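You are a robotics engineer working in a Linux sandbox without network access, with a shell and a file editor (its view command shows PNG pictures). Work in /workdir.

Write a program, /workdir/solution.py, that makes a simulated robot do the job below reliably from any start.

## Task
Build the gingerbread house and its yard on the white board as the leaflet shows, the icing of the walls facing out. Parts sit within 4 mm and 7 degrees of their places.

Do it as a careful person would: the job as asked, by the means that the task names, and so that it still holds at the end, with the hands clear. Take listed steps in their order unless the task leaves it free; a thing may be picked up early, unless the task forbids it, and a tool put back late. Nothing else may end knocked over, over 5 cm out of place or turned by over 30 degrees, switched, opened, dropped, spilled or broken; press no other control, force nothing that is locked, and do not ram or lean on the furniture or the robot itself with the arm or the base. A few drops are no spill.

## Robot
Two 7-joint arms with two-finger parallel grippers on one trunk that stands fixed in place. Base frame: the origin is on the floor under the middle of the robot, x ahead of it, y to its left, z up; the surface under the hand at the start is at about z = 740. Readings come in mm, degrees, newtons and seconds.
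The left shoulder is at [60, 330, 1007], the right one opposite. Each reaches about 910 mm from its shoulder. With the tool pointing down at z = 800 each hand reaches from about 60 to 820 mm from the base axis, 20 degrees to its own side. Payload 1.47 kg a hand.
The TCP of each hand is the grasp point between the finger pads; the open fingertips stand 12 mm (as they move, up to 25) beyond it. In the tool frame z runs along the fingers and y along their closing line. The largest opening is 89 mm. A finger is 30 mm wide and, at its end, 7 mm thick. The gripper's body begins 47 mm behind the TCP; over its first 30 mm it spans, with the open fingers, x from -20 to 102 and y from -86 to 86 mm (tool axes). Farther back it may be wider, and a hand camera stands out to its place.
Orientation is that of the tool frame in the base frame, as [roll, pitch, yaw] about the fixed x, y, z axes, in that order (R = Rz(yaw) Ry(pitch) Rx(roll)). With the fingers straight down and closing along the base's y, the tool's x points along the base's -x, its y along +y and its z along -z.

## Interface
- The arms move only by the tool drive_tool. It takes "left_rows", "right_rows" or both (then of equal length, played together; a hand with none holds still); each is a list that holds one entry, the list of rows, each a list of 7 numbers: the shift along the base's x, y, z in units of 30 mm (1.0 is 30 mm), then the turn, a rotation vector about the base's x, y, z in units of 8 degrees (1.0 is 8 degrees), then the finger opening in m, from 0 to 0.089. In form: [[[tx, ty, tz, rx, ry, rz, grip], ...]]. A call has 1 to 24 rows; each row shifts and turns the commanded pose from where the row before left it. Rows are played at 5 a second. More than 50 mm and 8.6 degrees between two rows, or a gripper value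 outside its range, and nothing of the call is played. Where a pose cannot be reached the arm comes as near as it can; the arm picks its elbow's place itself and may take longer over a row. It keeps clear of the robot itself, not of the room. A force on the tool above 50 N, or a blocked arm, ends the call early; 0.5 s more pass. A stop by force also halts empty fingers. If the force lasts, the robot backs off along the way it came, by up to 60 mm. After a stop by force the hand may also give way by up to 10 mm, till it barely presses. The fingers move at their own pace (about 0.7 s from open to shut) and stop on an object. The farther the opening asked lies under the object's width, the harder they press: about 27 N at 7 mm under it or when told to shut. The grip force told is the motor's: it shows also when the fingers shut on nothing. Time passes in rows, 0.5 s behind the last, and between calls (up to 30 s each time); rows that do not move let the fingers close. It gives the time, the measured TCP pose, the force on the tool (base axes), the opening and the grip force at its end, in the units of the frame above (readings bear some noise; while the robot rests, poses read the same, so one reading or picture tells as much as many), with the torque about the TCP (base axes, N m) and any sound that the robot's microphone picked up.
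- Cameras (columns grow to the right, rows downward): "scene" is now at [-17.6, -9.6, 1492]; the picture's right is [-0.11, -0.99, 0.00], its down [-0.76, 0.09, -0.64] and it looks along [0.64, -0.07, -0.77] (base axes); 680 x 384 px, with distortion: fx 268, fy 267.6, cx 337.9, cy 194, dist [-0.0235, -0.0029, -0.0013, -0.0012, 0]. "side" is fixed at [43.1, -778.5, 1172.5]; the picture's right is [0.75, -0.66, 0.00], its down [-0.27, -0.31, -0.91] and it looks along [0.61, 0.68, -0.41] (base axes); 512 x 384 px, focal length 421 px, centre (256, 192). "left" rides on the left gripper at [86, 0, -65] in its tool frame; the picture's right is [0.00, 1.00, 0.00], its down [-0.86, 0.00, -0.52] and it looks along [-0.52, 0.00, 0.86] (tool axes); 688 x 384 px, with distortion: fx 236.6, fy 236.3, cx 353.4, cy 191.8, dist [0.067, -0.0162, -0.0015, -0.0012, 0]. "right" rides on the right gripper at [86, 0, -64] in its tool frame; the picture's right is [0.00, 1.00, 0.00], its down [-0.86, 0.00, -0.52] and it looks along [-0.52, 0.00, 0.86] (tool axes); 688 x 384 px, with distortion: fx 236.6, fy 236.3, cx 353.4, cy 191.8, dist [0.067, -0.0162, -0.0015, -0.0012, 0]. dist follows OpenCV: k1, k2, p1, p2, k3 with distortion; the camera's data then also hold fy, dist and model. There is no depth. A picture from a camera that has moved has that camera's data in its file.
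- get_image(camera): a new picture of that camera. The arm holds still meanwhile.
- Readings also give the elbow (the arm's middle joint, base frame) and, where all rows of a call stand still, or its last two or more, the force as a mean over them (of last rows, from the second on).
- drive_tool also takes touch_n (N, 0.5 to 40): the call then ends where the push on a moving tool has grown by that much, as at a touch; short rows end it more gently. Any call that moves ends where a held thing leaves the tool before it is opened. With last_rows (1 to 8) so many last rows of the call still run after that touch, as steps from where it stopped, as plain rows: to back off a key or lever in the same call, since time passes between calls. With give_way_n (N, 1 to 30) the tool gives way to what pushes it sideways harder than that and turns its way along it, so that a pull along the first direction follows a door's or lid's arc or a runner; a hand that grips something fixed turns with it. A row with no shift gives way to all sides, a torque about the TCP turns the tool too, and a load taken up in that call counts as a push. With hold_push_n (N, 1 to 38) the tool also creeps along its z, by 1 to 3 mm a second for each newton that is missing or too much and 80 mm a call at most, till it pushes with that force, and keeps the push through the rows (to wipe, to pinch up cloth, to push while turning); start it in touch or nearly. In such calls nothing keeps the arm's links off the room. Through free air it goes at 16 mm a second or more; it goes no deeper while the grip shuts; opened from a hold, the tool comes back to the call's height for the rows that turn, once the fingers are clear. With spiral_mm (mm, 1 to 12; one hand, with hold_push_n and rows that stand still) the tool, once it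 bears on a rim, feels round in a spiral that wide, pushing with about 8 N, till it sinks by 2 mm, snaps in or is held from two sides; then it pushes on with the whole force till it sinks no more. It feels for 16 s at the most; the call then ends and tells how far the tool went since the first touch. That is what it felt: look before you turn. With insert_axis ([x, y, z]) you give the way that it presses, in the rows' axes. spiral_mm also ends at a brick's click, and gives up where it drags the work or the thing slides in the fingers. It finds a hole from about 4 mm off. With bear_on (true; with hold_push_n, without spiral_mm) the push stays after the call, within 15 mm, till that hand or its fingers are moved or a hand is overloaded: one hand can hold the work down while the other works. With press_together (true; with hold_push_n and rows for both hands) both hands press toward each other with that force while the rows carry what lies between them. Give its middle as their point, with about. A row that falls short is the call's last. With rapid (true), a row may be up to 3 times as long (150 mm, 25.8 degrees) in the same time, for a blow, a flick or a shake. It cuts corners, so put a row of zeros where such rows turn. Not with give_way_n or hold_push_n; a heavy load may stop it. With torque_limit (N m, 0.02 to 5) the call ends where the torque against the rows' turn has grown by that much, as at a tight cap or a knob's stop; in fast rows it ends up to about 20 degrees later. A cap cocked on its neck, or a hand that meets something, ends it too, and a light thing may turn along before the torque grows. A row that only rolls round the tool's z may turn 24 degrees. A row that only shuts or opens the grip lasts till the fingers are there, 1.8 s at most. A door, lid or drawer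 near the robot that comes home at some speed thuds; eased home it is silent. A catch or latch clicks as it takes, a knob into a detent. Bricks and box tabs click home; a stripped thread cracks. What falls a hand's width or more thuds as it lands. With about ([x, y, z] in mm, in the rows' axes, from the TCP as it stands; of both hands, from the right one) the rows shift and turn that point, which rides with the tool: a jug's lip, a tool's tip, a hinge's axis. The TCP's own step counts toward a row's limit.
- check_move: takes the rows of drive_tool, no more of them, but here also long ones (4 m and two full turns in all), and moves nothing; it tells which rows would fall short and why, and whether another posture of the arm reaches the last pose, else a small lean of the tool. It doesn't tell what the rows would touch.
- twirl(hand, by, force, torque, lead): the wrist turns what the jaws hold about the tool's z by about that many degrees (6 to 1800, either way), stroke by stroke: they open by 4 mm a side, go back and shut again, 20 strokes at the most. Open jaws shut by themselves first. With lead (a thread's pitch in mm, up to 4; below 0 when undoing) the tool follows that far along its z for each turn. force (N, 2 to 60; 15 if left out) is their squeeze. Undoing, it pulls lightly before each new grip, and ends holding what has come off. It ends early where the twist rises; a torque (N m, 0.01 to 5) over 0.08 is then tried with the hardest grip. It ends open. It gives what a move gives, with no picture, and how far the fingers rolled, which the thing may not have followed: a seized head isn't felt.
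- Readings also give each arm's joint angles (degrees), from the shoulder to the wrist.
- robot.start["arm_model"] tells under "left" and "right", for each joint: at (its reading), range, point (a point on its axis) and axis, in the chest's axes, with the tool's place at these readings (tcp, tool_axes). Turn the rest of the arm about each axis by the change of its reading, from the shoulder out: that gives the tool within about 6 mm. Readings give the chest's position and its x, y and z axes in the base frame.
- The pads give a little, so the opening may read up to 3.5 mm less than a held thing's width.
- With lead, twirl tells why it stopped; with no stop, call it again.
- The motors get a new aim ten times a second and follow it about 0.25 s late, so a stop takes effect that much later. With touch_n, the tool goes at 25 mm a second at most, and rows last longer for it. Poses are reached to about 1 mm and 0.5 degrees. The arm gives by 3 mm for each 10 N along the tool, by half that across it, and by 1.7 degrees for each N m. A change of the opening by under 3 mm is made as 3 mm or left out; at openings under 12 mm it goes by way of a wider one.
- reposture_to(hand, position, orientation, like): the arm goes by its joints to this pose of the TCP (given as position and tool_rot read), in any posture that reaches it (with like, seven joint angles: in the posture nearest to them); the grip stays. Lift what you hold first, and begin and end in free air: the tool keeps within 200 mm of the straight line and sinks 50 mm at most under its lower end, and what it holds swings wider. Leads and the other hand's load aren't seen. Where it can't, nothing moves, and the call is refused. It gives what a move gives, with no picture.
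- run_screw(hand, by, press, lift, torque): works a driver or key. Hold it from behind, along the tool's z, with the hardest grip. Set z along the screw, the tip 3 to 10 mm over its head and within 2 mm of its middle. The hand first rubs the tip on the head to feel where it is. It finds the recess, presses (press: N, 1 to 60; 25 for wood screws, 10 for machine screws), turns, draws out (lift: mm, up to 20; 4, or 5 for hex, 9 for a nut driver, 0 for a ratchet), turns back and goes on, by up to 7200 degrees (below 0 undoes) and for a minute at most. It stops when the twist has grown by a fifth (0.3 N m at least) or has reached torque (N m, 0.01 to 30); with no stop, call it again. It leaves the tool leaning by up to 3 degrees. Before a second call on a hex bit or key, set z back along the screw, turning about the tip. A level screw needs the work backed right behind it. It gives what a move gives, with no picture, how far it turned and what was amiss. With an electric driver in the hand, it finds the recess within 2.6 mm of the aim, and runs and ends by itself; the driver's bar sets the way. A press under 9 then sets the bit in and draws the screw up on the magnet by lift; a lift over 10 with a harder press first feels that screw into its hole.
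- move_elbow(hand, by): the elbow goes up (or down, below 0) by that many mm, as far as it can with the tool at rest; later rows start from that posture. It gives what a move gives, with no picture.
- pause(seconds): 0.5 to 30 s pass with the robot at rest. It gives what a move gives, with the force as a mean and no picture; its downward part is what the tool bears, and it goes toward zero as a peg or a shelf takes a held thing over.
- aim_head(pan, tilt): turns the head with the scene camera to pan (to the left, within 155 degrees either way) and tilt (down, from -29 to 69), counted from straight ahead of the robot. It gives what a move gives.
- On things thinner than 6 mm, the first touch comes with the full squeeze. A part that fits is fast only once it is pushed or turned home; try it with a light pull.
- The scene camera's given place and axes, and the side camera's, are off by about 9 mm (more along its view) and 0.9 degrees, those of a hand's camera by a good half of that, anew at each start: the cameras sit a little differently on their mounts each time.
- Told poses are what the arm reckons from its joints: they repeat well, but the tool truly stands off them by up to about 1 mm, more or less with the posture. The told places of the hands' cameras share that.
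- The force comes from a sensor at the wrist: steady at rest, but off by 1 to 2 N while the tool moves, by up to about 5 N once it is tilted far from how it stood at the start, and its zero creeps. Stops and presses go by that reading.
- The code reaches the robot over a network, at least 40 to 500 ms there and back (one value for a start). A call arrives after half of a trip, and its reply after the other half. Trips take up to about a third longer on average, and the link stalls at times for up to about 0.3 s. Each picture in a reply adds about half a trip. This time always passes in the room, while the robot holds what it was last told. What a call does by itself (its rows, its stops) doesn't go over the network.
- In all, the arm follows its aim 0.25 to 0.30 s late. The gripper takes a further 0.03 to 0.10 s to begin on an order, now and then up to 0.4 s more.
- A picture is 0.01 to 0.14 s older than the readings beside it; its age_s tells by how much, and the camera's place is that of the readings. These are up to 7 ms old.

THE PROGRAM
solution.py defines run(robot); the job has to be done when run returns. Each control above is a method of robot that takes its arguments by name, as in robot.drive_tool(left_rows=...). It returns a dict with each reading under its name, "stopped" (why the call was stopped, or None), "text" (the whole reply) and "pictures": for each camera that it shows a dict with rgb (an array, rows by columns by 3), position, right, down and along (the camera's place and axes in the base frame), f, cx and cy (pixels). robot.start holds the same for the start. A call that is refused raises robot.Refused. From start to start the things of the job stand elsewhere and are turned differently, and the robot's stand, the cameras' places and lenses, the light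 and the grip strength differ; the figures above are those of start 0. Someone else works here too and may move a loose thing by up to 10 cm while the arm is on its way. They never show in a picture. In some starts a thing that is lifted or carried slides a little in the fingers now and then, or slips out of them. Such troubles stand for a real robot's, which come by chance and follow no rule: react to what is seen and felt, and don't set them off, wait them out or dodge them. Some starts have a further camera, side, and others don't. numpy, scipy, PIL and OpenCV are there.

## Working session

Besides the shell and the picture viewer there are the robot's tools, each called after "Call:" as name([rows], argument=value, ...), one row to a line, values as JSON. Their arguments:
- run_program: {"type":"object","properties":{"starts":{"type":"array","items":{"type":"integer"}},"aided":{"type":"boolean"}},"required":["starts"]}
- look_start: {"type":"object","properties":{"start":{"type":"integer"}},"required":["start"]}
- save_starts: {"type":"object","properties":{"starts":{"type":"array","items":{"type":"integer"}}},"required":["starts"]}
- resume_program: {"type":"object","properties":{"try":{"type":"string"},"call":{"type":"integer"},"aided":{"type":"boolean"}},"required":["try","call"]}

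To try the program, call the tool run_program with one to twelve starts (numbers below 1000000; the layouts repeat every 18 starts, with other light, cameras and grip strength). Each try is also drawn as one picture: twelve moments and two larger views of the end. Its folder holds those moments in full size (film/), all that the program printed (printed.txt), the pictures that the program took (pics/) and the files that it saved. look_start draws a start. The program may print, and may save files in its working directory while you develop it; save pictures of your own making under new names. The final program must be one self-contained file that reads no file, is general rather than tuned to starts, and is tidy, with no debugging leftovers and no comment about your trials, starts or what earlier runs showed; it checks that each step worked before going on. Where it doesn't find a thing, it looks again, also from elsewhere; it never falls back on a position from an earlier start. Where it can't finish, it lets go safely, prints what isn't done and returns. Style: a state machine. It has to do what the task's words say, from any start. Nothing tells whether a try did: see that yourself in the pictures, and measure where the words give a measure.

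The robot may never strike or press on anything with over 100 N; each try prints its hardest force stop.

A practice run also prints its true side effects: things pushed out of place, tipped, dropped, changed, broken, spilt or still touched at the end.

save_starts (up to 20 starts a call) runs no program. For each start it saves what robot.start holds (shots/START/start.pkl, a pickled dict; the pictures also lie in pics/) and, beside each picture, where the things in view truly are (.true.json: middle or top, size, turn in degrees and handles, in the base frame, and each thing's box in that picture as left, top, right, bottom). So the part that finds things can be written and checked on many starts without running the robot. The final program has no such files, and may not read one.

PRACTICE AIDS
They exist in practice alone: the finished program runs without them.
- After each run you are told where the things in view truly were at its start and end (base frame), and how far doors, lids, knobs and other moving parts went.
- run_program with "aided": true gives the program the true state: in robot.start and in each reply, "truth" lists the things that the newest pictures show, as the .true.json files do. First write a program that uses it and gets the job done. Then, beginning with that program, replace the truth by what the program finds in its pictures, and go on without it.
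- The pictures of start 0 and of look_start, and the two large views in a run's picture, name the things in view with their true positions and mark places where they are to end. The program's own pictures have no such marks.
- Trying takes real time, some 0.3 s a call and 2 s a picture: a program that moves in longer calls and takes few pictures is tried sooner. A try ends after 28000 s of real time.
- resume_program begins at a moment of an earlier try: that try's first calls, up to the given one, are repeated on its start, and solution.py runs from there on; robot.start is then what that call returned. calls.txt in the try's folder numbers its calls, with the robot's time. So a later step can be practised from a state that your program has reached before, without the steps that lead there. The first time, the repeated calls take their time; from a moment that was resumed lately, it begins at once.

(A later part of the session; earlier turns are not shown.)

```bash
cd /workdir && cat src/25_kit* src/27_hand* src/30_view* src/33_fit*
```

```text
# ------------------------------------------------------------------ the kit
# A part's frame: origin under its middle, x along its width, z up, icing towards -y.
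# The board's frame: origin in the middle of its top, x to the right, y to the back.

TABLE = 740.0
BOARD_THICKNESS = 18.0
BOARD_TOP = TABLE + BOARD_THICKNESS
SLOT_DEPTH = 12.0
PITCH = 35.0
APEX = 107.0
TAB_FROM_RIDGE = 33.0
HOUSE_Y = 40.0


def board_faces():
    bevel, top, faces = 1.2, [level(rounded(246, 226, 12), 0)], []

    def recess(outline, grow):
        rings = [level(outline(grow), 0), level(outline(0), -1.7), level(outline(0), -SLOT_DEPTH)]
        faces.extend(bands(*rings))
        return rings[0]

    holes = [lambda g: rectangle(0, HOUSE_Y, 101 + g, 98 + g)]
    for side in (-1, 1):
        holes += [lambda g, s=side: rectangle(109 * s, HOUSE_Y, 7.8 + g, 61 + g),
                  lambda g, s=side: rectangle(92 * s, -72, 25 + g, 7.8 + g),
                  lambda g, s=side: circle(32 * s, -48, 8.25 + g, 12)]
    top += [recess(hole, 2 * bevel)[::-1] for hole in holes]
    island = recess(lambda g: rectangle(0, HOUSE_Y, 84.8 + g, 82 + g)[::-1], -2 * bevel)
    foot = level(rounded(246, 226, 12), -BOARD_THICKNESS)
    return faces + [top, [island[::-1]], [foot[::-1]]] + bands(foot, top[0])


def gable_faces():
    down, out = direction(-PITCH)[:2], direction(90 - PITCH)[:2]
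    tab = [np.array([0, APEX]) + down * (TAB_FROM_RIDGE + along) + out * up
           for along, up in ((7.3, 0), (7.3, 9), (5.3, 11), (-5.3, 11), (-7.3, 9), (-7.3, 0))]
    return plate([(48, 0), (50, 2), (50, 72), *tab, (0, APEX)])


def roof_faces():
    """Lying flat: origin under the knob, x towards the eave, y along the ridge."""
    loops = [rectangle(5.5, 0, 77, 124)] + [rectangle(0, y, 16.5, 9)[::-1] for y in (-45, 45)]
    low, high = [level(loop, 0) for loop in loops], [level(loop, 7) for loop in loops]
    return [high, [loop[::-1] for loop in low]] + [face for pair in zip(low, high) for face in bands(*pair)]


def cane_faces():
    """The shaft stands on the origin and the hook points along x."""
    spine = [(0, 0, 0)] + [(11 - 11 * np.cos(np.radians(a)), 57 + 11 * np.sin(np.radians(a)), a)
                           for a in range(0, 181, 30)] + [(22, 51, 180)]
    return loft(*[apply(shift(x, 0, z) @ turn(Y * a), level(circle(0, 0, 7.8, 10), 0)) for x, z, a in spine])


BOARD = Shape([(Colour.WHITE, board_faces())], 3.0, bevelled=True)
GABLE = Shape([(Colour.BISCUIT, gable_faces())])
WALL = Shape([(Colour.BISCUIT, plate([(38, 0), (40, 2), (40, 68)]))])
ROOF = Shape([(Colour.BISCUIT, roof_faces()), (Colour.WHITE, turned((17, 7), (17, 20), (13, 26)))])
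CHIMNEY = Shape([(Colour.BRICK, plate([(0, 9.7), (14, 0), (17, 0), (17, 12), (12, 17.5), (12, 41)], 24)),
                 (Colour.WHITE, box((-13.5, 13.5), (-13.5, 13.5), (41, 45)))], 1.5)
FENCE = Shape([(Colour.PALE, plate([(28.5, 0), (30, 1.5), (30, 34), (24, 41), (18, 34), (18, 27), (6, 27),
                                       (6, 34), (0, 41)]))], 1.5)
LOWER_TREE = Shape([(Colour.GREEN, plate([(10.5, 0), (12, 1.5), (12, 12.5), (27, 12.5), (18.3, 29.7), (21.7, 29.7),
                                          (13, 46.7), (15.5, 46.7), (7.5, 64), (4.2, 64), (4.2, 35.3)]))], 1.5)
UPPER_TREE = Shape([(Colour.GREEN, plate([(4.15, 23), (4.15, 2), (6.15, 0), (27, 0), (18.2, 17.2), (21.7, 17.2),
                                          (13, 34.5), (15.5, 34.5), (2, 68)]))], 1.5)
CANE = Shape([(Colour.STRIPED, cane_faces())], 1.5)
GUMDROPS = {colour: Shape([(colour, turned((18, 0), (18, 13), (13, 20)))], 1.5)
            for colour in (Colour.RED, Colour.YELLOW, Colour.PURPLE)}
# The turns after which a part is as it was.
SYMMETRIES = {shape: np.array([turn(Z * angle) for angle in np.arange(0, 360, step)])
              for step, shapes in ((360, (GABLE, WALL, ROOF, CANE)), (180, (FENCE, LOWER_TREE, UPPER_TREE, CHIMNEY)),
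                                   (22.5, GUMDROPS.values())) for shape in shapes}
# The turns that lay a part onto each side that it can rest on, the upright one first.
SIDES = [turn(tip) for tip in (0 * X, 90 * X, -90 * X, 180 * X, 90 * Y, -90 * Y)]
RESTS = {shape: SIDES[:1 if shape is ROOF else 3 if shape.high[1] < 5 else 6] for shape in SYMMETRIES}

# The racks, with their origins in the middle of their tops, and what stands in them.
HOUSE_RACK = Shape([(Colour.PALE, box((-124.5, 124.5), (-39, 39), (-16, 0)))], 4.0)
YARD_RACK = Shape([(Colour.PALE, box((-124.5, 124.5), (-64.5, 64.5), (-16, 0)))], 4.0)
RACK_TOP = TABLE + 21
TRAY_FLOOR = TABLE + 5
TRAY_SPANS = {HOUSE_RACK: (-242, 54), YARD_RACK: (-177, 78)}
RACKED = {
    HOUSE_RACK: [(GABLE, shift(x, 24, -12)) for x in (62, -62)] + [(WALL, shift(x, -24, -12)) for x in (-62, 62)],
    YARD_RACK: [(shape, shift(40 * side, y, -12)) for shape, y in ((FENCE, -45), (LOWER_TREE, 0), (UPPER_TREE, 45))
                for side in (-1, 1)] + [(CANE, shift(108 * side, 20, -16) @ turn(Z * 90)) for side in (-1, 1)]}


def both(name, shape, x, y, z, entry, left=0, right=0):
    return [(f'{side} {name}', shape, shift(x * sign, y, z) @ turn(Z * yaw), entry)
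            for side, sign, yaw in (('left', -1, left), ('right', 1, right))]


# The leaflet's steps: each part's name and shape, its place on the board, and how far it slides in.
STEPS = [('door gable', GABLE, shift(0, HOUSE_Y - 45, -SLOT_DEPTH), 12),
         ('window gable', GABLE, shift(0, HOUSE_Y + 45, -SLOT_DEPTH) @ turn(Z * 180), 12),
         *both('wall', WALL, 46.5, HOUSE_Y, -SLOT_DEPTH, 76, -90, 90),
         *[(name, shape, place @ turn(Y * PITCH) @ shift(TAB_FROM_RIDGE, 0, 0), entry)
           for name, shape, place, entry in both('roof', ROOF, 0, HOUSE_Y, APEX - SLOT_DEPTH, 11, 180)],
         ('chimney', CHIMNEY, shift(0, HOUSE_Y, 105.8 - SLOT_DEPTH), 8),
         *both('fence', FENCE, 109, HOUSE_Y, -SLOT_DEPTH, 12, -90, 90),
         *both('lower tree half', LOWER_TREE, 92, -72, -SLOT_DEPTH, 12),
         *both('upper tree half', UPPER_TREE, 92, -72, 0, 52, 90, 90),
         *both('candy cane', CANE, 32, -48, -SLOT_DEPTH, 12, 180),
         *[(f'{colour.name.lower()} gumdrop', shape, shift(x, -92, -2), 3)
           for x, (colour, shape) in zip((-32, 0, 32), GUMDROPS.items())]]
LEAFLET = Shape([(Colour.WHITE, moved(box((-210, 210), (0, 2), (0, 297)), shift(0, 0, 4) @ turn(X * -30)))], 6.0)


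# ------------------------------------------------------------------ the hand

PAD_HALF_WIDTH = 15.5


def fingertip(opening):
    """How far the fingertips stand beyond the TCP."""
    return np.sqrt(55 ** 2 - (opening / 2 - 8.6) ** 2) - 30


@functools.lru_cache(None)
def hand_sections(opening):
    """The hand in the tool frame as convex outlines in y and z, each with its span in x."""
    inner, tip = opening / 2, fingertip(opening)
    pivot, joint = np.array([35, -91]), np.array([inner + 26.4, tip - 61])
    link = unit(joint - pivot)
    knuckle = pivot + 46 * link + 27 * np.array([link[1], -link[0]])
    finger = [((-PAD_HALF_WIDTH, PAD_HALF_WIDTH), rectangle(inner + 3.5, tip - 19.5, 7, 39)),
              ((-10, 10), rectangle(inner + 10.5, tip - 25.5, 7, 33)),
              ((-8, 8), [(inner + 15, tip - 42), joint + (6, 1), joint - (0, 8), (inner + 4, tip - 50)]),
              ((-8, 8), [joint + (4, 3), joint - (4, 0), knuckle + 2 * link, knuckle - 2 * link, pivot + (8, -6)]),
              ((-15, 15), [(inner + 4, tip - 45), (inner + 11, tip - 40), (inner + 17, tip - 47), (27, -78), (13, -78)])]
    body = [((-27, 27), rectangle(0, -85, 110, 76)), ((-45, 45), rectangle(0, -190, 100, 140)),
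            ((70, 110), rectangle(0, -73, 50, 50)), ((27, 80), rectangle(0, -105, 50, 40)),
            ((-60, -27), rectangle(0, -99, 60, 42))]
    sections = [(span, np.array(outline, float) * (side, 1)) for span, outline in finger for side in (-1, 1)] + body
    return [(span, cv2.convexHull(np.float32(outline))[:, 0].astype(float)) for span, outline in sections]


def extruded(sections, spacing):
    return Shape([(Colour.OTHER, loft(*[np.insert(outline, 0, x, axis=1) for x in span]))
                  for span, outline in sections], spacing)


def pads_shape(opening):
    return extruded(hand_sections(opening)[:2], 1.0)


@functools.lru_cache(None)
def finger_shape(opening):
    return extruded(hand_sections(opening)[:10], 8.0)


@functools.lru_cache(None)
def hand_corners(opening):
    return np.vstack([np.insert(outline, 0, x, axis=1) for span, outline in hand_sections(opening) for x in span])


def hand_gap(opening, points):
    """About the least distance from the hand to points in the tool frame; below zero inside it."""
    least = np.inf
    for (low, high), outline in hand_sections(round(opening)):
        across = np.maximum(low - points[:, 0], points[:, 0] - high)
        sides = unit(np.roll(outline, -1, 0) - outline)[:, ::-1] * (1, -1)
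        within = (points[:, 1:] @ sides.T - (outline * sides).sum(1)).max(1)
        gaps = np.where((across > 0) & (within > 0), np.hypot(across, within), np.maximum(across, within))
        least = min(least, gaps.min(initial=np.inf))
    return least


# ------------------------------------------------------------------ pictures


WEAK_STEP = 0.22
# From and to which hue each colour runs, and between which strengths it begins to count.
HUES = {Colour.BISCUIT: (36, 61, 0.42, 0.6), Colour.PALE: (60, 74, 0.45, 0.65), Colour.GREEN: (100, 140, 0.25, 0.45),
        Colour.BRICK: (16, 31, 0.55, 0.8), Colour.RED: (3, 16, 0.9, 1.25), Colour.YELLOW: (79, 92, 0.6, 0.95),
        Colour.PURPLE: (-70, -35, 0.25, 0.45), Colour.TRAY: (0, 16, 0.25, 0.4)}


def told_camera(picture):
    left, _, right = np.linalg.svd(np.array([picture['right'], picture['down'], picture['along']], float).T)
    return frame(picture['position'], left @ right)


class View:
    """A picture with its camera's pose; for a hand's camera also the tool's pose and opening."""

    def __init__(self, picture, pose, white, tool=None, opening=0.0):
        self.pose = pose
        self.fingers = [] if tool is None else [(finger_shape(round(opening)), tool)]
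        self.focal = np.array([picture['f'], picture.get('fy', picture['f'])], float)
        self.centre = np.array([picture['cx'], picture['cy']]) - 0.4
        self.distortion = np.array(picture.get('dist', np.zeros(5)), float)
        self.rgb = np.float32(picture['rgb'] / np.array(white) * np.mean(white))
        self.size = np.array(self.rgb.shape[1::-1])
        self._cues = {}

    @property
    def eye(self):
        return self.pose[:3, 3]

    def project(self, points):
        """Pixels of points in the base frame; far outside the picture for what the lens can't see."""
        local = (points - self.eye) @ self.pose[:3, :3]
        depth = np.maximum(local[..., 2], 1e-3)
        x, y = local[..., 0] / depth, local[..., 1] / depth
        k1, k2, p1, p2, k3 = self.distortion
        r = np.minimum(x * x + y * y, 3.2)
        radial = 1 + r * (k1 + r * (k2 + r * k3))
        return np.stack([x * radial + 2 * p1 * x * y + p2 * (r + 2 * x * x),
                         y * radial + 2 * p2 * x * y + p1 * (r + 2 * y * y)], -1) * self.focal + self.centre

    def rays(self, pixels):
        flat = (np.asarray(pixels, float).reshape(-1, 1, 2) - self.centre) / self.focal
        flat = cv2.undistortPoints(flat, np.eye(3), self.distortion)[:, 0]
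        return unit(np.c_[flat, np.ones(len(flat))] @ self.pose[:3, :3].T)

    def at_height(self, pixels, z):
        rays = self.rays(pixels)
        return self.eye + rays * ((z - self.eye[2]) / np.minimum(rays[:, 2], -1e-3))[:, None]

    def ground(self):
        """For each pixel, row by row, the spot that it shows a little over the table."""
        return np.float32(self.at_height(np.indices(self.size[::-1])[::-1].reshape(2, -1).T, BOARD_TOP)[:, :2])

    def contains(self, pixels, margin=4):
        return ((pixels > margin) & (pixels < self.size - 1 - margin)).all(-1)

    def sees(self, points, bodies):
        """Which points are in the picture and hidden neither by the fingers nor by one of the bodies."""
        seen = self.contains(self.project(points))
        for shape, pose in (*bodies, *self.fingers):
            back = inverse(pose)
            seen[seen] = ~shape.hides(apply(back, self.eye), apply(back, points[seen]))
        return seen

    def outline(self, shape, pose, bodies):
        """Indices of the edge samples of a shape that should show."""
        towards = unit(apply(inverse(pose), self.eye) - shape.edge)
        a, b = (towards * shape.normal_a).sum(1), (towards * shape.normal_b).sum(1)
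        shown = np.flatnonzero((a * b < 0) | (shape.crease & (np.minimum(a, b) > 0.08)))
        return shown[self.sees(apply(pose, shape.edge[shown]), [(shape, pose), *bodies])]

    def faces(self, shape, pose, bodies):
        """Which of a shape's face samples should show, and their columns and rows."""
        points = apply(pose, shape.skin)
        seen = (unit(apply(inverse(pose), self.eye) - shape.skin) * shape.skin_normal).sum(1) > 0.25
        seen[seen] = self.sees(points[seen], [(shape, pose), *bodies])
        return seen, *np.int32(self.project(points[seen]) + 0.5).T

    def beside(self, bodies):
        """A mask of the pixels that none of the bodies takes up."""
        mask = np.ones(self.rgb.shape[:2], np.uint8)
        for shape, pose in bodies:
            corners = apply(pose, shape.triangles[:, :3])
            for triangle in self.project(corners[((corners - self.eye) @ self.pose[:3, 2]).min(1) > 10]):
                cv2.fillConvexPoly(mask, np.int32(triangle.clip(-3000, 3000) + 0.5), 0)
        return cv2.erode(mask, np.ones((3, 3), np.uint8))

    def contrast(self):
        """Channels in which a step means much the same in light and in shade."""
        red, green, blue = np.moveaxis(np.sqrt(self.rgb + 10), -1, 0)
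        return np.dstack([(red + green + blue) / 3, red - green, (red + green) / 2 - blue])

    def likeness(self):
        """For each pixel, how much it looks like each Colour, from 0 to 1."""
        red, green, blue = np.moveaxis(cv2.GaussianBlur(self.rgb, (0, 0), 0.7) + 4, -1, 0)
        warm, yellow = np.log(red / green), np.log(green / blue)
        hue, vivid = np.degrees(np.arctan2(yellow, warm)), np.hypot(warm, yellow)
        bright = np.maximum(np.maximum(red, green), blue)

        def ramp(value, none, full):
            return np.clip((value - none) / (full - none), 0, 1)

        maps = np.zeros(self.rgb.shape[:2] + (len(Colour),), np.float32)
        for colour, (low, high, dull, rich) in HUES.items():
            maps[..., colour] = (ramp(hue, low - 4, low) * ramp(hue, high + 4, high) * ramp(vivid, dull, rich)
                                 * ramp(bright, 22, 36))
        maps[..., Colour.WHITE] = ramp(vivid, 0.22, 0.12) * ramp(bright, 70, 110)
        stripes = cv2.blur(maps[..., [Colour.WHITE, Colour.TRAY]], (9, 9)).min(2)
        maps[..., Colour.STRIPED] = ramp(stripes, 0.02, 0.12) * (1 - maps[..., Colour.PALE])
        return maps

    def clear(self):
        """Where the picture isn't taken up by the fingers."""
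        mask = self.beside(self.fingers)
        mask[[0, -1]] = mask[:, [0, -1]] = 0
        return mask

    def cues(self, blur):
        """Smoothed maps for searching: the doubled edge direction in two channels, then the colours."""
        if blur not in self._cues:
            smooth = cv2.GaussianBlur(self.contrast, (0, 0), 0.7)
            dx, dy = (cv2.Sobel(smooth, cv2.CV_32F, *order) / 8 for order in ((1, 0), (0, 1)))
            doubled = np.dstack([(dy * dy - dx * dx).sum(2), -2 * (dx * dy).sum(2)])
            doubled /= (dx * dx + dy * dy).sum(2, keepdims=True) + WEAK_STEP ** 2
            ridges = cv2.GaussianBlur(doubled, (0, 0), blur) - cv2.GaussianBlur(doubled, (0, 0), 2 + 3 * blur)
            self._cues[blur] = np.dstack([ridges * (1.3 + 0.5 * blur), cv2.GaussianBlur(self.likeness, (0, 0), blur / 2)])
        return self._cues[blur]

    def steps(self, pixels, along, reach):
        """The three clearest steps across the direction along at each pixel: offsets and strengths."""
        across = along[:, ::-1] * (-1, 1)
        offsets = np.arange(-reach - 2.5, reach + 2.6, 0.5)
        profile = 0
        for aside in (-1, 0, 1):
            spots = ((pixels + aside * along)[:, None] + across[:, None] * offsets[:, None]).astype(np.float32)
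            profile = profile + cv2.remap(self.contrast, spots, None, cv2.INTER_CUBIC, borderMode=cv2.BORDER_REPLICATE)
        slope = np.linalg.norm(gaussian_filter1d(profile, 1.3, axis=1, order=1), axis=2)[:, 4:-4] * 2 / 3
        before, here, after = slope[:, :-2], slope[:, 1:-1], slope[:, 2:]
        peaks = np.where((here >= before) & (here > after), here, 0)
        places = offsets[5:-5] + 0.25 * np.clip((before - after) / np.minimum(before + after - 2 * here, -1e-6), -1, 1)
        best = np.argsort(-peaks, 1)[:, :3]
        return across, np.take_along_axis(places, best, 1), np.take_along_axis(peaks, best, 1)


# ------------------------------------------------------------------ fitting shapes to pictures

Fit = collections.namedtuple('Fit', 'pose information support samples')


def fit(shape, pose, views, spread, bodies=(), pivot=None, reaches=(4, 2.5, 2)):
    """Moves a shape so that its edges lie on the pictures' edges.

    spread tells how far it may have moved along and about the axes of the pivot (if none is given:
    the base's axes, through its middle); bodies may hide it.
    The result's support is the share of its visible edges that the pictures confirm.
    """
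    start = shift(apply(pose, shape.middle)) if pivot is None else pivot
    pose, local = start, inverse(start) @ pose
    prior = np.diag(1 / np.square(np.maximum(spread, 1e-3)))
    nudges = np.array([motion(0.01 * step) for step in np.eye(6)])
    information, agreement = prior, []
    for reach in reaches:
        matches = []
        for view in views:
            shown = view.outline(shape, pose @ local, bodies)
            if len(shown):
                points = apply(local, shape.edge[shown])
                pixels = view.project(apply(pose, points))
                along = view.project(apply(pose @ local, shape.edge[shown] + shape.along[shown])) - pixels
                across, offsets, strengths = view.steps(pixels, unit(along), reach)
                clarity = strengths ** 2 / (strengths ** 2 + WEAK_STEP ** 2) * strengths / (strengths[:, :1] + 1e-6)
                weight = np.minimum(np.linalg.norm(along, axis=1), 1)
                matches.append((view, points, across, (pixels * across).sum(1)[:, None] + offsets, clarity, weight))
        for width in np.geomspace(reach * 0.6, max(reach * 0.25, 0.6), 4):
            information, pull, agreement = prior.copy(), -prior @ step_between(start, pose), []
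            for view, points, across, found, clarity, weight in matches:
                here = (view.project(apply(pose, points)) * across).sum(1)
                slopes = np.array([(view.project(apply(pose @ nudge, points)) * across).sum(1) - here
                                   for nudge in nudges]).T / 0.01
                errors = found - here[:, None]
                trust = clarity * np.exp(-0.5 * (errors / width) ** 2)
                trust *= weight[:, None] / (trust.sum(1, keepdims=True) + 0.3)
                information += slopes.T @ (slopes * trust.sum(1, keepdims=True))
                pull += slopes.T @ (trust * errors).sum(1)
                agreement.append(np.c_[(clarity * np.exp(-0.5 * errors ** 2)).max(1) * weight, weight])
            pose = pose @ motion(1.3 * np.linalg.solve(information, pull))
    confirmed, samples = np.vstack(agreement).sum(0) if agreement else (0.0, 0.0)
    return Fit(pose @ local, information - prior, float(confirmed / max(samples, 1)), float(samples))


def calibrate(views, fits):
    """Finds how a hand's camera really sits, from the board as it was fitted in several pictures.

    Returns the correction to the camera's pose, the board's pose, and each picture's misfit.
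    """
    first = rested(fits[0].pose, BOARD_TOP)
    arm_noise = np.diag(np.square([0.3, 0.3, 0.3, 0.08, 0.08, 0.08]))
    scales = [np.linalg.cholesky(np.linalg.inv(np.linalg.inv(found.information + 1e-3 * np.eye(6)) + arm_noise)).T
              for found in fits]

    def board(guess):
        return first @ motion(np.r_[guess[6:9], 0, 0, guess[9]])

    def misfits(guess):
        return np.array([scale @ step_between(board(guess), about(view.pose, motion(guess[:6])) @ found.pose)
                         for view, found, scale in zip(views, fits, scales)])

    spread = (6, 6, 12, 1, 1, 1, 50, 50, 0.2, 10)
    best = least_squares(lambda guess: np.r_[misfits(guess).ravel(), guess / spread], np.zeros(10)).x
    return motion(best[:6]), board(best), np.linalg.norm(misfits(best), axis=1)


def pads_offset(views, correction, opening):
    """The step from the told TCP to the middle between the pads, from pictures with the same opening."""
    views = [copy.copy(view) for view in views]
    for view in views:
        view.pose, view.fingers = inverse(view.fingers[0][1]) @ view.pose @ correction, []
    found = fit(pads_shape(opening), np.eye(4), views, (1, 2, 1, 0, 0, 0), pivot=np.eye(4), reaches=(6, 4, 2.5, 2))
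    return shift(0, np.clip(found.pose[1, 3], -2, 2), 0)
```

```bash
cd /workdir && cat src/35_search* src/40_arm* src/45_table* src/50_grasps*
```

```text
# ------------------------------------------------------------------ searching pictures for shapes

DICE = np.random.default_rng(0)
Sighting = collections.namedtuple('Sighting', 'pose support colour samples')


def scatter(spread, count):
    """Random small motions; spread gives their sizes along and about the axes."""
    steps = DICE.normal(size=(count, 6)) * spread
    poses = np.tile(np.eye(4), (count, 1, 1))
    poses[:, :3, 3], poses[:, :3, :3] = steps[:, :3], Rotation.from_rotvec(steps[:, 3:], degrees=True).as_matrix()
    return poses


def resemblance(shape, poses, views, blur, count):
    """A quick score for each of many poses, from so many samples of the shape's edges and faces."""
    edge, skin = (np.linspace(0, len(samples) - 1, count).astype(int) for samples in (shape.edge, shape.skin))
    axes, places = transposed(poses[:, :3, :3]), poses[:, None, :3, 3]
    points = np.vstack([shape.edge[edge], shape.edge[edge] + shape.along[edge], shape.skin[skin]]) @ axes + places
    score = np.zeros(len(poses))
    for view in views:
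        eye = ((view.eye - places) @ poses[:, :3, :3])[:, 0]
        a, b, front = (eye @ normals.T > (normals * samples).sum(1) for normals, samples in (
            (shape.normal_a[edge], shape.edge[edge]), (shape.normal_b[edge], shape.edge[edge]),
            (shape.skin_normal[skin], shape.skin[skin])))
        pixels = view.project(points)
        u, v = np.moveaxis(np.clip(pixels + 0.5, 0, view.size - 1).astype(int), -1, 0)
        along = unit(pixels[:, count:-count] - pixels[:, :count])
        cues, clear = view.cues(blur), view.clear[v, u]
        lined = (cues[v[:, :count], u[:, :count], 0] * (2 * along[..., 0] ** 2 - 1)
                 + cues[v[:, :count], u[:, :count], 1] * 2 * along[..., 0] * along[..., 1])
        tinted = cues[v[:, -count:], u[:, -count:], 2 + shape.skin_colour[skin]]
        showing = (a != b) + 0.4 * (a & b & shape.crease[edge])
        score += ((lined - 0.15) * showing * clear[:, :count]).sum(1) / np.maximum(showing.sum(1), 1)
        score += ((tinted - 0.4) * front * clear[:, -count:]).sum(1) / np.maximum(front.sum(1), 1)
    return score


def guesses(shape, colour, views, rests, bodies=(), count=20000, near=None, radius=0.0):
    """Poses that put a shape onto pixels of one of its colours which the bodies don't explain.

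    rests are the shape's poses before any turn about the vertical or level shift.
    The poses lie anywhere on the table, or about within a radius of the place near.
    """
    weights = []
    for view in views:
        weight = (view.likeness[..., colour] * view.clear * view.beside(bodies)).ravel().astype(float) ** 2 + 1e-9
        if near is not None:
            weight *= 1e-9 + (np.linalg.norm(view.ground - near[:2], axis=1) < radius + shape.radius)
        weights.append(weight)
    poses = []
    for view, weight in zip(views, weights):
        share = 1 + int(count * weight.sum() / sum(map(np.sum, weights)))
        v, u = np.divmod(DICE.choice(len(weight), share, p=weight / weight.sum()), view.size[0])
        some = scatter((0, 0, 0, 0, 0, 1e4), share) @ np.array(rests)[DICE.integers(len(rests), size=share)]
        spots = shape.skin[DICE.choice(np.flatnonzero(shape.skin_colour == colour), share)]
        spots = np.einsum('nij,nj->ni', some[:, :3, :3], spots) + some[:, :3, 3]
        some[:, :3, 3] += view.at_height(np.c_[u, v], spots[:, 2]) - spots
        poses.append(some)
    poses = np.vstack(poses)
    return poses[(np.abs(poses[:, :2, 3] - (600, 0)) < (400, 800)).all(1)]


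def sight(shape, pose, views, spread, bodies=(), pivot=None, reaches=(4, 2.5, 2)):
    """Fits a shape, and tells also how much of it shows its proper colour."""
    found, tints = fit(shape, pose, views, spread, bodies, pivot, reaches), [np.zeros(0)]
    for view in views:
        seen, u, v = view.faces(shape, found.pose, bodies)
        tints.append(view.likeness[v, u, shape.skin_colour[seen]])
    tints = np.hstack(tints)
    return Sighting(found.pose, found.support, float(tints.sum() / max(len(tints), 1)), found.samples)


def search(shape, poses, views, spread, bodies=(), pivot=None, tries=4):
    """The best sighting that grows out of the given poses; spread and pivot are those of fit."""
    if not len(poses):
        return Sighting(None, 0.0, 0.0, 0.0)
    nearest = min(length(apply(poses[0], shape.middle) - view.eye) for view in views)
    blurs = [6, 3, 1.5] if 240 * shape.radius / nearest > 110 else [3, 1.5, 1]
    for count, keep in ((30, 2500), (100, 400)):
        if len(poses) > keep:
            scores = [resemblance(shape, poses[i:i + 2000], views, blurs[0], count) for i in range(0, len(poses), 2000)]
            poses = poses[np.argsort(-np.hstack(scores))[:keep]]
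    corners = np.array([(*shape.low, 1), (*shape.high, 1), (shape.low[0], *shape.high[1:], 1)])
    climbed = []
    while len(poses) and len(climbed) < 3 * tries:
        pose = poses[0]
        poses = poses[np.linalg.norm(corners @ transposed(poses - pose), axis=2).max(1) > 0.25 * shape.radius + 5]
        for blur, scale in zip(np.repeat(blurs, 3), np.geomspace(1, 0.12, 9)):
            centre = shift(apply(pose, shape.middle)) if pivot is None else pivot
            trials = np.vstack([[pose], about(centre, scatter(np.array(spread) * scale, 60)) @ pose])
            scores = resemblance(shape, trials, views, blur, 160)
            pose = trials[scores.argmax()]
        climbed.append((scores.max(), pose))
    sightings = []
    for _, pose in sorted(climbed, key=lambda pair: -pair[0]):
        if len(sightings) < tries and all(max(apart(pose, other.pose)) > 4 for other in sightings):
            sightings.append(sight(shape, pose, views, spread, bodies, pivot, (blurs[0] + 1, 3, 2.5, 2)))
    return max(sightings, key=merit)


def merit(sighting):
    return (sighting.support + 0.5 * min(sighting.colour, 0.75)) * sighting.samples / (sighting.samples + 12)


def likeliest(*sightings):
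    """The first sighting, unless a later one is clearly better."""
    return functools.reduce(lambda a, b: b if merit(b) > merit(a) + 0.07 else a, sightings)


def convincing(sighting):
    return sighting.support > 0.5 and sighting.colour > 0.2 and sighting.samples > 25


# ------------------------------------------------------------------ the arms

DOWN = frame(axes=np.diag([-1.0, 1.0, -1.0]))
ARM_SPAN = 649.0
WRIST_OFFSET = 76.0
WRIST_TO_TCP = 247.0
LEAST_SPARE = 6.0
LEAST_SHIFT, LEAST_TURN = 1.15, 0.55


def tool_pose(place, yaw, lean=(0, 0, 0)):
    """Fingers down, camera towards yaw + 180 degrees, then leaned by a level rotation vector."""
    return shift(place) @ turn(lean) @ turn(Z * yaw) @ DOWN


class Arm:
    """One arm: its kinematics, its moves and its camera."""

    def __init__(self, robot, side):
        self.robot, self.side = robot, side
        self.sign = 1 if side == 'left' else -1
        model, chest = robot.start['arm_model'][side], np.array(robot.start['chest position'], float)
        self.zero, self.limits = np.array(model['at'], float), np.array(model['range'], float)
        self.pivots, self.axes = np.array(model['point']) + chest, unit(model['axis'])
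        self.tool = frame(np.array(model['tcp']) + chest, np.array(model['tool_axes']).T)
        self.shoulder = chest + (60, 330 * self.sign, 0)
        self.home = tool_pose((380, 400 * self.sign, 1000), 180)
        self.forget_calibration()
        self.read(robot.start)
        self.grip = min(self.opening, 89.0)

    def forget_calibration(self):
        """The camera's correction, its white, and the step from the told TCP to the middle of the pads."""
        self.correction, self.white, self.offset = np.eye(4), (1, 1, 1), np.eye(4)

    @property
    def pose(self):
        return self.told @ self.offset

    def read(self, reply):
        def reading(name):
            return np.array(reply[f'{self.side}_{name}'], float)

        self.told = frame(reading('position'), Rotation.from_euler('xyz', reading('tool_rot'), degrees=True).as_matrix())
        self.opening, self.stopped = float(reading('opening')), reply['stopped']

    def forward(self, joints):
        moved, pivots, axes = np.eye(4), [], []
        for pivot, axis, angle in zip(self.pivots, self.axes, joints - self.zero):
            pivots.append(apply(moved, pivot))
            axes.append(moved[:3, :3] @ axis)
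            moved = shift(pivots[-1]) @ turn(axes[-1] * angle) @ shift(-pivots[-1]) @ moved
        return moved @ self.tool, np.array(pivots), np.array(axes)

    def posture(self, pose):
        """Joint angles for a pose with the elbow up and the arm least twisted."""
        joints = np.array([bearing(pose[:3, 3] - self.shoulder), 0, 0, 90, 0, 80, 0.0])
        for attempt in range(80):
            tool, pivots, axes = self.forward(joints)
            error = np.r_[(pose - tool)[:3, 3] / 300, np.radians(rotation_of(pose @ inverse(tool)))]
            jacobian = np.c_[np.cross(axes, tool[:3, 3] - pivots) / 300, axes].T
            solver = jacobian.T @ np.linalg.inv(jacobian @ jacobian.T + 1e-4 * np.eye(6))
            change = solver @ error
            if attempt < 60:
                change -= 0.3 * (np.eye(7) - solver @ jacobian) @ np.radians(joints * (0, 0, 1, 0, 1, 0, 0))
            change *= min(1, 0.2 / max(1e-9, np.abs(change).max()))
            joints = np.clip(joints + np.degrees(change), self.limits[:, 0] + 2, self.limits[:, 1] - 2)
        return joints

    def spare_reach(self, poses):
        """By how much the arm could stretch farther at a pose, or at each of many."""
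        axis = poses[..., :3, 2]
        wrist = poses[..., :3, 3] - WRIST_TO_TCP * axis - self.shoulder
        along, across = (wrist * axis).sum(-1), np.linalg.norm(np.cross(wrist, axis), axis=-1)
        return ARM_SPAN - np.hypot(along, across - WRIST_OFFSET)

    def strain(self, poses):
        """How awkward a pose is, or each of many; infinite where the arm can't take it."""
        outward = np.einsum('...i,...ij->...j', poses[..., :3, 3] - self.shoulder, poses[..., :3, :3])
        roll = np.degrees(np.abs(np.arctan2(outward[..., 1], outward[..., 0])))
        lean = np.degrees(np.arccos(np.clip(-poses[..., 2, 2], -1, 1)))
        spare = self.spare_reach(poses)
        strain = (lean / 40) ** 2 + (roll / 140) ** 4 + (np.maximum(45 - spare, 0) / 25) ** 2
        return np.where((spare > LEAST_SPARE) & (roll < 160) & (lean < 66), strain, np.inf)

    def within_reach(self, pose, spare):
        """The pose, drawn towards the shoulder as far as it takes to leave so much spare reach."""
        inward = -direction(bearing(pose[:3, 3] - self.shoulder))
        for _ in range(60):
            if self.spare_reach(pose) < spare:
                pose = shift(6 * inward) @ pose
        return pose

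    def split(self, pose):
        """A pose as place, yaw and lean; the yaw is counted so that the wrist never passes its stop."""
        axis = pose[:3, 2]
        lean = unit(np.cross(-Z, axis)) * angle_between(-Z, axis)
        yaw = bearing(-(turn(-lean) @ pose)[:3, 0])
        outward = bearing(pose[:3, 3] - self.shoulder)
        return np.r_[pose[:3, 3], outward + (yaw - outward) % 360, lean]

    def path(self, start, goal, stride, swing=7.0):
        """Poses from start to goal, at most stride mm and swing degrees apart."""
        a, b = self.split(start), self.split(goal)
        count = int(np.ceil(max(length((b - a)[:3]) / stride, length((b - a)[3:]) / swing, 1e-6)))
        return [tool_pose(c[:3], c[3], c[4:]) for c in np.linspace(a, b, count + 1)[1:]]

    def drive(self, poses, **options):
        told = [self.told] + [pose @ inverse(self.offset) for pose in poses]
        rows = [np.r_[(b - a)[:3, 3] / 30, rotation_of(b @ inverse(a)) / 8, self.grip / 1000].tolist()
                for a, b in zip(told, told[1:])]
        self.read(self.robot.drive_tool(**{f'{self.side}_rows': [rows]}, **options))

    def move(self, *goals, stride=35.0, **options):
        """Drives through the goals; tells whether it got to the end without a stop."""
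        poses = []
        for start, goal in zip((self.pose,) + goals, goals):
            poses += self.path(start, goal, stride)
        for first in range(0, len(poses), 24):
            self.drive(poses[first:first + 24], **options)
            if self.stopped or max(apart(self.pose, poses[:first + 24][-1])) > 5:
                return False
        return True

    def settle(self, goal, point=(0, 0, 0), **options):
        """Brings a point of the tool to where a goal has it, as nearly as the arm's least steps allow."""
        for _ in range(4):
            twist = rotation_of(goal @ inverse(self.pose))
            twist *= np.abs(twist) > LEAST_TURN / 2
            turned = shift(self.pose[:3, 3]) @ turn(twist) @ frame(axes=self.pose[:3, :3])
            miss = apply(goal, point) - apply(turned, point)
            miss *= np.abs(miss) > LEAST_SHIFT / 2
            if not miss.any() and not twist.any():
                break
            if not self.move(shift(miss) @ turned, **options):
                return False
        return True

        self.grip = float(np.clip(opening, 0, 89))
        self.drive([self.pose] * 2)

    def look(self):
        picture = self.robot.get_image(camera=self.side)['pictures'][self.side]
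        return View(picture, self.pose, self.opening, self.correction, self.white)

    def reposture(self, pose):
        """Goes by the joints to a pose in free air, in the posture that leaves the most play."""
        angles = Rotation.from_matrix(pose[:3, :3]).as_euler('xyz', degrees=True)
        try:
            self.read(self.robot.reposture_to(hand=self.side, position=pose[:3, 3].tolist(),
                                              orientation=angles.tolist(), like=self.posture(pose).tolist()))
        except self.robot.Refused:
            return False
        return not self.stopped


# ------------------------------------------------------------------ what is on the table

HOVER = 10.0
SEATED_WITHIN = (3.5, 6.0)


def tray(front, back):
    """The tray under a rack, in the rack's frame: its floor and its rims."""
    floor, rim = TRAY_FLOOR - RACK_TOP, TRAY_FLOOR - RACK_TOP + 9
    spans = [((-138, 138), (front, back), (floor - 5, floor))]
    spans += [(x, (front, back), (floor, rim)) for x in ((-138, -132), (132, 138))]
    spans += [((-132, 132), y, (floor, rim)) for y in ((front, front + 6), (back - 6, back))]
    return Shape([(Colour.TRAY, box(*span)) for span in spans], 4.0)


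def box_gap(points, low, high):
    beyond = np.maximum(low - points, points - high)
    return np.linalg.norm(np.maximum(beyond, 0), axis=-1) + np.minimum(beyond.max(-1), 0)


def within(shape, a, b, distance, angle):
    """Whether two poses of a shape put its middle and its axes so near to each other."""
    return all(np.less(apart(a @ shift(shape.middle), b @ shift(shape.middle)), (distance, angle)))


class Thing:
    """Something and where it is believed to be; it rides along with its carrier, if it has one."""

    def __init__(self, name, shape, carrier=None, local=None):
        self.name, self.shape, self.carrier, self.local = name, shape, carrier, local

    @property
    def pose(self):
        under = np.eye(4) if self.carrier is None else self.carrier.pose
        return None if self.local is None or under is None else under @ self.local

    @property
    def middle(self):
        return apply(self.pose, self.shape.middle)

    def put(self, pose, carrier=None):
        self.carrier, self.local = carrier, pose if carrier is None else inverse(carrier.pose) @ pose


class Seat(Thing):
    """A place for a part of some shape. The part goes in along the seat's z and is guided for the last entry mm."""

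    def __init__(self, name, shape, carrier, local, entry=0.0):
        super().__init__(name, shape, carrier, local)
        self.entry = entry

    @property
    def axis(self):
        return self.pose[:3, 2]

    def way_out(self):
        """The shift that frees a part from it."""
        return self.axis * (self.entry + HOVER)


class Part(Thing):
    def __init__(self, goal, slot=None):
        super().__init__(goal.name, goal.shape, *((slot.carrier, slot.local) if slot else ()))
        self.goal, self.seat = goal, slot

    @property
    def done(self):
        return self.seat is self.goal

    def source(self):
        """Its seat, or one made for where it lies."""
        return self.seat or Seat('its former place', self.shape, None, shift(self.pose[:3, 3]), 8.0)

    def lose(self):
        self.carrier = self.local = self.seat = None


class Table:
    """Everything that the robot knows of; the parts are listed in the leaflet's order."""

    def __init__(self):
        self.board, self.leaflet = Thing('board', BOARD), Thing('leaflet', LEAFLET)
        self.racks = [Thing('house rack', HOUSE_RACK), Thing('yard rack', YARD_RACK)]
        self.trays = [Thing('tray', tray(*TRAY_SPANS[rack.shape]), rack, np.eye(4)) for rack in self.racks]
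        self.slots = [Seat('a rack', shape, rack, local @ turn(Z * yaw), -local[2, 3])
                      for yaw in (0, 180) for rack in self.racks for shape, local in RACKED[rack.shape]]
        self.parts = []
        for name, shape, place, entry in STEPS:
            taken = [part.seat for part in self.parts]
            slot = next((slot for slot in self.slots if slot.shape is shape and slot not in taken), None)
            self.parts.append(Part(Seat(name, shape, self.board, place, entry), slot))

    def bodies(self, *without):
        things = [self.board, self.leaflet, *self.racks, *self.trays, *self.parts]
        return [(thing.shape, thing.pose) for thing in things if thing.pose is not None and thing not in without]

    def bodies_at_turn(self, part):
        """The other bodies as they will stand when it is a part's turn."""
        earlier = self.parts[:self.parts.index(part)]
        return self.bodies(part, *earlier) + [(other.shape, other.goal.pose) for other in earlier]

    def load(self, carrier):
        """A carrier with the parts on it as one shape, and the things that make it up."""
        parts = [part for part in self.parts if part.carrier is carrier]
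        return assembly((carrier.shape, np.eye(4)), *[(part.shape, part.local) for part in parts]), [carrier, *parts]

    def floor(self, point):
        """The height of the flat top that lies under a point."""
        tops = [(self.board, BOARD_TOP), *((rack, RACK_TOP) for rack in self.racks),
                *((tray, TRAY_FLOOR) for tray in self.trays)]
        return next((height for thing, height in tops if box_gap(
            apply(inverse(thing.pose), point)[:2], thing.shape.low[:2], thing.shape.high[:2]) < 0), TABLE)

    def free_slots(self, part):
        others = [other.pose for other in self.parts if other is not part and other.pose is not None]
        return [slot for slot in self.slots
                if slot.shape is part.shape and all(apart(slot.pose, pose)[0] > 15 for pose in others)]

    def relays(self, part):
        """Places where a part could wait for another grip: slots for thin parts, else room on the trays or the board."""
        if any(slot.shape is part.shape for slot in self.slots):
            return [slot for slot in self.free_slots(part) if slot is not part.seat]
        spots = [(self.board, (x, -62, 0)) for x in (0, -40, 40) if all(
            other.done for other in self.parts[:self.parts.index(part)])]
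        spots += [(tray, (x, tray.shape.low[1] + y, TRAY_FLOOR - RACK_TOP))
                  for y in (55, 100) for x in (0, -70, 70) for tray in self.trays]
        seats = [Seat('a free spot', part.shape, carrier, shift(spot) @ turn(Z * yaw))
                 for carrier, spot in spots for yaw in range(0, 360 // len(SYMMETRIES[part.shape]), 90)]
        points = np.vstack([apply(pose, shape.cloud) for shape, pose in self.bodies(part) + self.bodies_at_turn(part)])
        return [seat for seat in seats if part.shape.distance(
            apply(inverse(seat.pose), points[points[:, 2] > seat.pose[2, 3] + 2])) > 10]

    def register(self, part, pose):
        """Records a part's measured pose; near a seat it is in that seat, near a rest on a flat top it lies flat."""
        shape, middle = part.shape, apply(pose, part.shape.middle)
        for seat, turned in itertools.product([part.goal, *self.free_slots(part)], SYMMETRIES[shape]):
            if within(shape, seat.pose @ turned, pose, *np.add(SEATED_WITHIN, (0, 12 * (len(SYMMETRIES[shape]) > 2)))):
                part.seat = seat
                return part.put(pose, seat.carrier)
        for rest in RESTS[shape]:
            up = pose[:3, :3] @ rest[2, :3]
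            levelled = about(shift(middle), turn(unit(np.cross(up, Z)) * angle_between(up, Z))) @ pose
            lying = grounded(shape, levelled, self.floor(middle))
            if within(shape, lying, pose, 4, 6):
                pose = lying
        part.seat = None
        return part.put(pose)

    def bears(self, part):
        """Whether a finished part stands over this one."""
        low, high = part.shape.low, part.shape.high + 30 * Z
        return any(box_gap(apply(inverse(part.goal.pose) @ other.pose, other.shape.cloud), low, high).min() < 0
                   for other in self.parts[self.parts.index(part) + 1:] if other.done)


class Obstacles:
    """Distances from the hand, or from what it holds, to the bodies and the table."""

    def __init__(self, bodies):
        self.points = np.vstack([apply(pose, shape.cloud) for shape, pose in bodies])
        self.slabs = []
        for shape, pose in bodies:
            if shape in (BOARD, HOUSE_RACK, YARD_RACK) or shape.skin_colour[0] == Colour.TRAY:
                top = TRAY_FLOOR - RACK_TOP if shape.skin_colour[0] == Colour.TRAY else 0
                self.slabs.append((inverse(pose), shape.low, np.r_[shape.high[:2], top]))

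    def above_ground(self, points):
        """The distance of each point from the table and from the flat things on it."""
        gaps = points[..., 2] - TABLE
        for back, low, high in self.slabs:
            gaps = np.minimum(gaps, box_gap(apply(back, points), low, high))
        return gaps

    def hand_gap(self, tool, opening):
        points = apply(inverse(tool), self.points)
        points = points[(np.abs(points - (25, 0, -105)) < (105, 120, 160)).all(1)]
        return min(hand_gap(opening, points), self.above_ground(apply(tool, hand_corners(round(opening)))).min())

    def load_gap(self, shape, pose):
        points = apply(inverse(pose), self.points)
        points = points[(np.abs(points - shape.middle) < (shape.high - shape.low) / 2 + 25).all(1)]
        return min(shape.distance(points), self.above_ground(apply(pose, shape.edge)).min())


# ------------------------------------------------------------------ grasps

# How the jaws can close on each part: the direction, the middle along it, the width, and a cost
# for holds on thin edges, which are for when no other will do.
FLAT = (Y, 0, 7, 0)
TIERS = [FLAT, (X, 0, 43.4, 3), (X, 0, 31, 3)]
HOLDS = {GABLE: [FLAT, (X, 0, 76.4, 3)], WALL: [FLAT, (X, 0, 80, 5)], FENCE: [FLAT, (X, 0, 60, 5)],
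         LOWER_TREE: TIERS, UPPER_TREE: TIERS, CANE: [(Y, 0, 7.8, 0), (X, 0, 7.8, 3)],
         CHIMNEY: [(X, 0, 27, 0), (Y, 0, 27, 0)], **{shape: [(Y, 0, 18, 0)] for shape in GUMDROPS.values()},
         ROOF: [(direction(angle), 0, 17, 0) for angle in np.arange(0, 180, 22.5)] + [(X, 5.5, 77, 7)]}
JAW_PLAY = 6.0

Grasps = collections.namedtuple('Grasps', 'tool width contact size back cost')


def open_for(width):
    return min(width + 2 * JAW_PLAY, 89.0)


def shut_for(width):
    """Thin parts take the full squeeze; on the others it would be too hard."""
    return width - 7.0 if width > 10 else 0.0


def pad_places(touching, blocking, near, palm):
    """Where the pads can lie on a part, from its samples as depth and side in the hand's directions.

    touching holds the samples that each of the two pads can meet, blocking those in the way of the fingers.
    Yields the fingertips' side and depth, the middle of the contact, and its size.
    """
    low, high = np.vstack(touching).min(0), np.vstack(touching).max(0)
    steps = np.maximum((high - low) / (12, 9), (1.5, 3.5))
    for side in (low[1] + high[1]) / 2 + steps[1] * np.arange(-4, 5):
        deepest = min(blocking[np.abs(blocking[:, 1] - side) < PAD_HALF_WIDTH + 2, 0].min(initial=np.inf) - 1,
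                      near[np.abs(near[:, 1] - side) < 30, 0].min(initial=np.inf) + palm, high[0] + 14)
        for depth in np.arange(deepest, low[0] + 5, -steps[0])[:14]:
            patches = [spots[(np.abs(spots - (depth - 19.5, side)) < (18.5, PAD_HALF_WIDTH - 1)).all(1)]
                       for spots in touching]
            if min(map(len, patches)) >= 2:
                yield side, depth, np.vstack(patches).mean(0), min(length(patch.std(0)) for patch in patches)


@functools.lru_cache(None)
def grasps_of(shape):
    """Every way to take a part, in the part's frame; back is how far the hand must go to be clear of it."""
    found = []
    for closing, middle, width, cost in HOLDS[shape]:
        beside = shape.cloud @ closing - middle
        touching = [shape.cloud[np.abs(sign * beside - width / 2) < 0.7] for sign in (-1, 1)]
        blocking = shape.cloud[(np.abs(beside) > width / 2 + 0.8) & (np.abs(beside) < open_for(width) / 2 + 9)]
        tip = max(fingertip(width), fingertip(open_for(width)))
        for angle in range(0, 360, 10):
            approach = apply(turn(closing * angle), -Z)
            axes = np.array([approach, np.cross(closing, approach)])
            for side, depth, contact, size in pad_places([points @ axes.T for points in touching], blocking @ axes.T,
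                                                         shape.cloud @ axes.T, tip + 40):
                tool = frame(closing * middle + (depth - tip, side) @ axes, np.c_[axes[1], closing, axes[0]])
                back = max(40, depth - (shape.cloud @ approach).min() + 14)
                found += [(pose, width, closing * middle + contact @ axes, size, back, cost)
                          for pose in (tool, tool @ turn(Z * 180))]
    return Grasps(*map(np.array, zip(*found)))


def weakness(shape, grasps, pose):
    """How insecure each grasp is for a part that stands or lies in this pose."""
    down, lever = -pose[2, :3], shape.skin.mean(0) - grasps.contact
    twist = np.abs((np.cross(lever, down) * grasps.tool[:, :3, 1]).sum(1))
    off_centre = np.abs(((grasps.contact - grasps.tool[:, :3, 3]) * grasps.tool[:, :3, 0]).sum(1))
    top_heavy = np.maximum(6 - lever @ down, 0)
    return grasps.cost / 2 + (8 + 0.4 * twist) / (grasps.size + 0.5) + top_heavy / 25 + off_centre / 40
```

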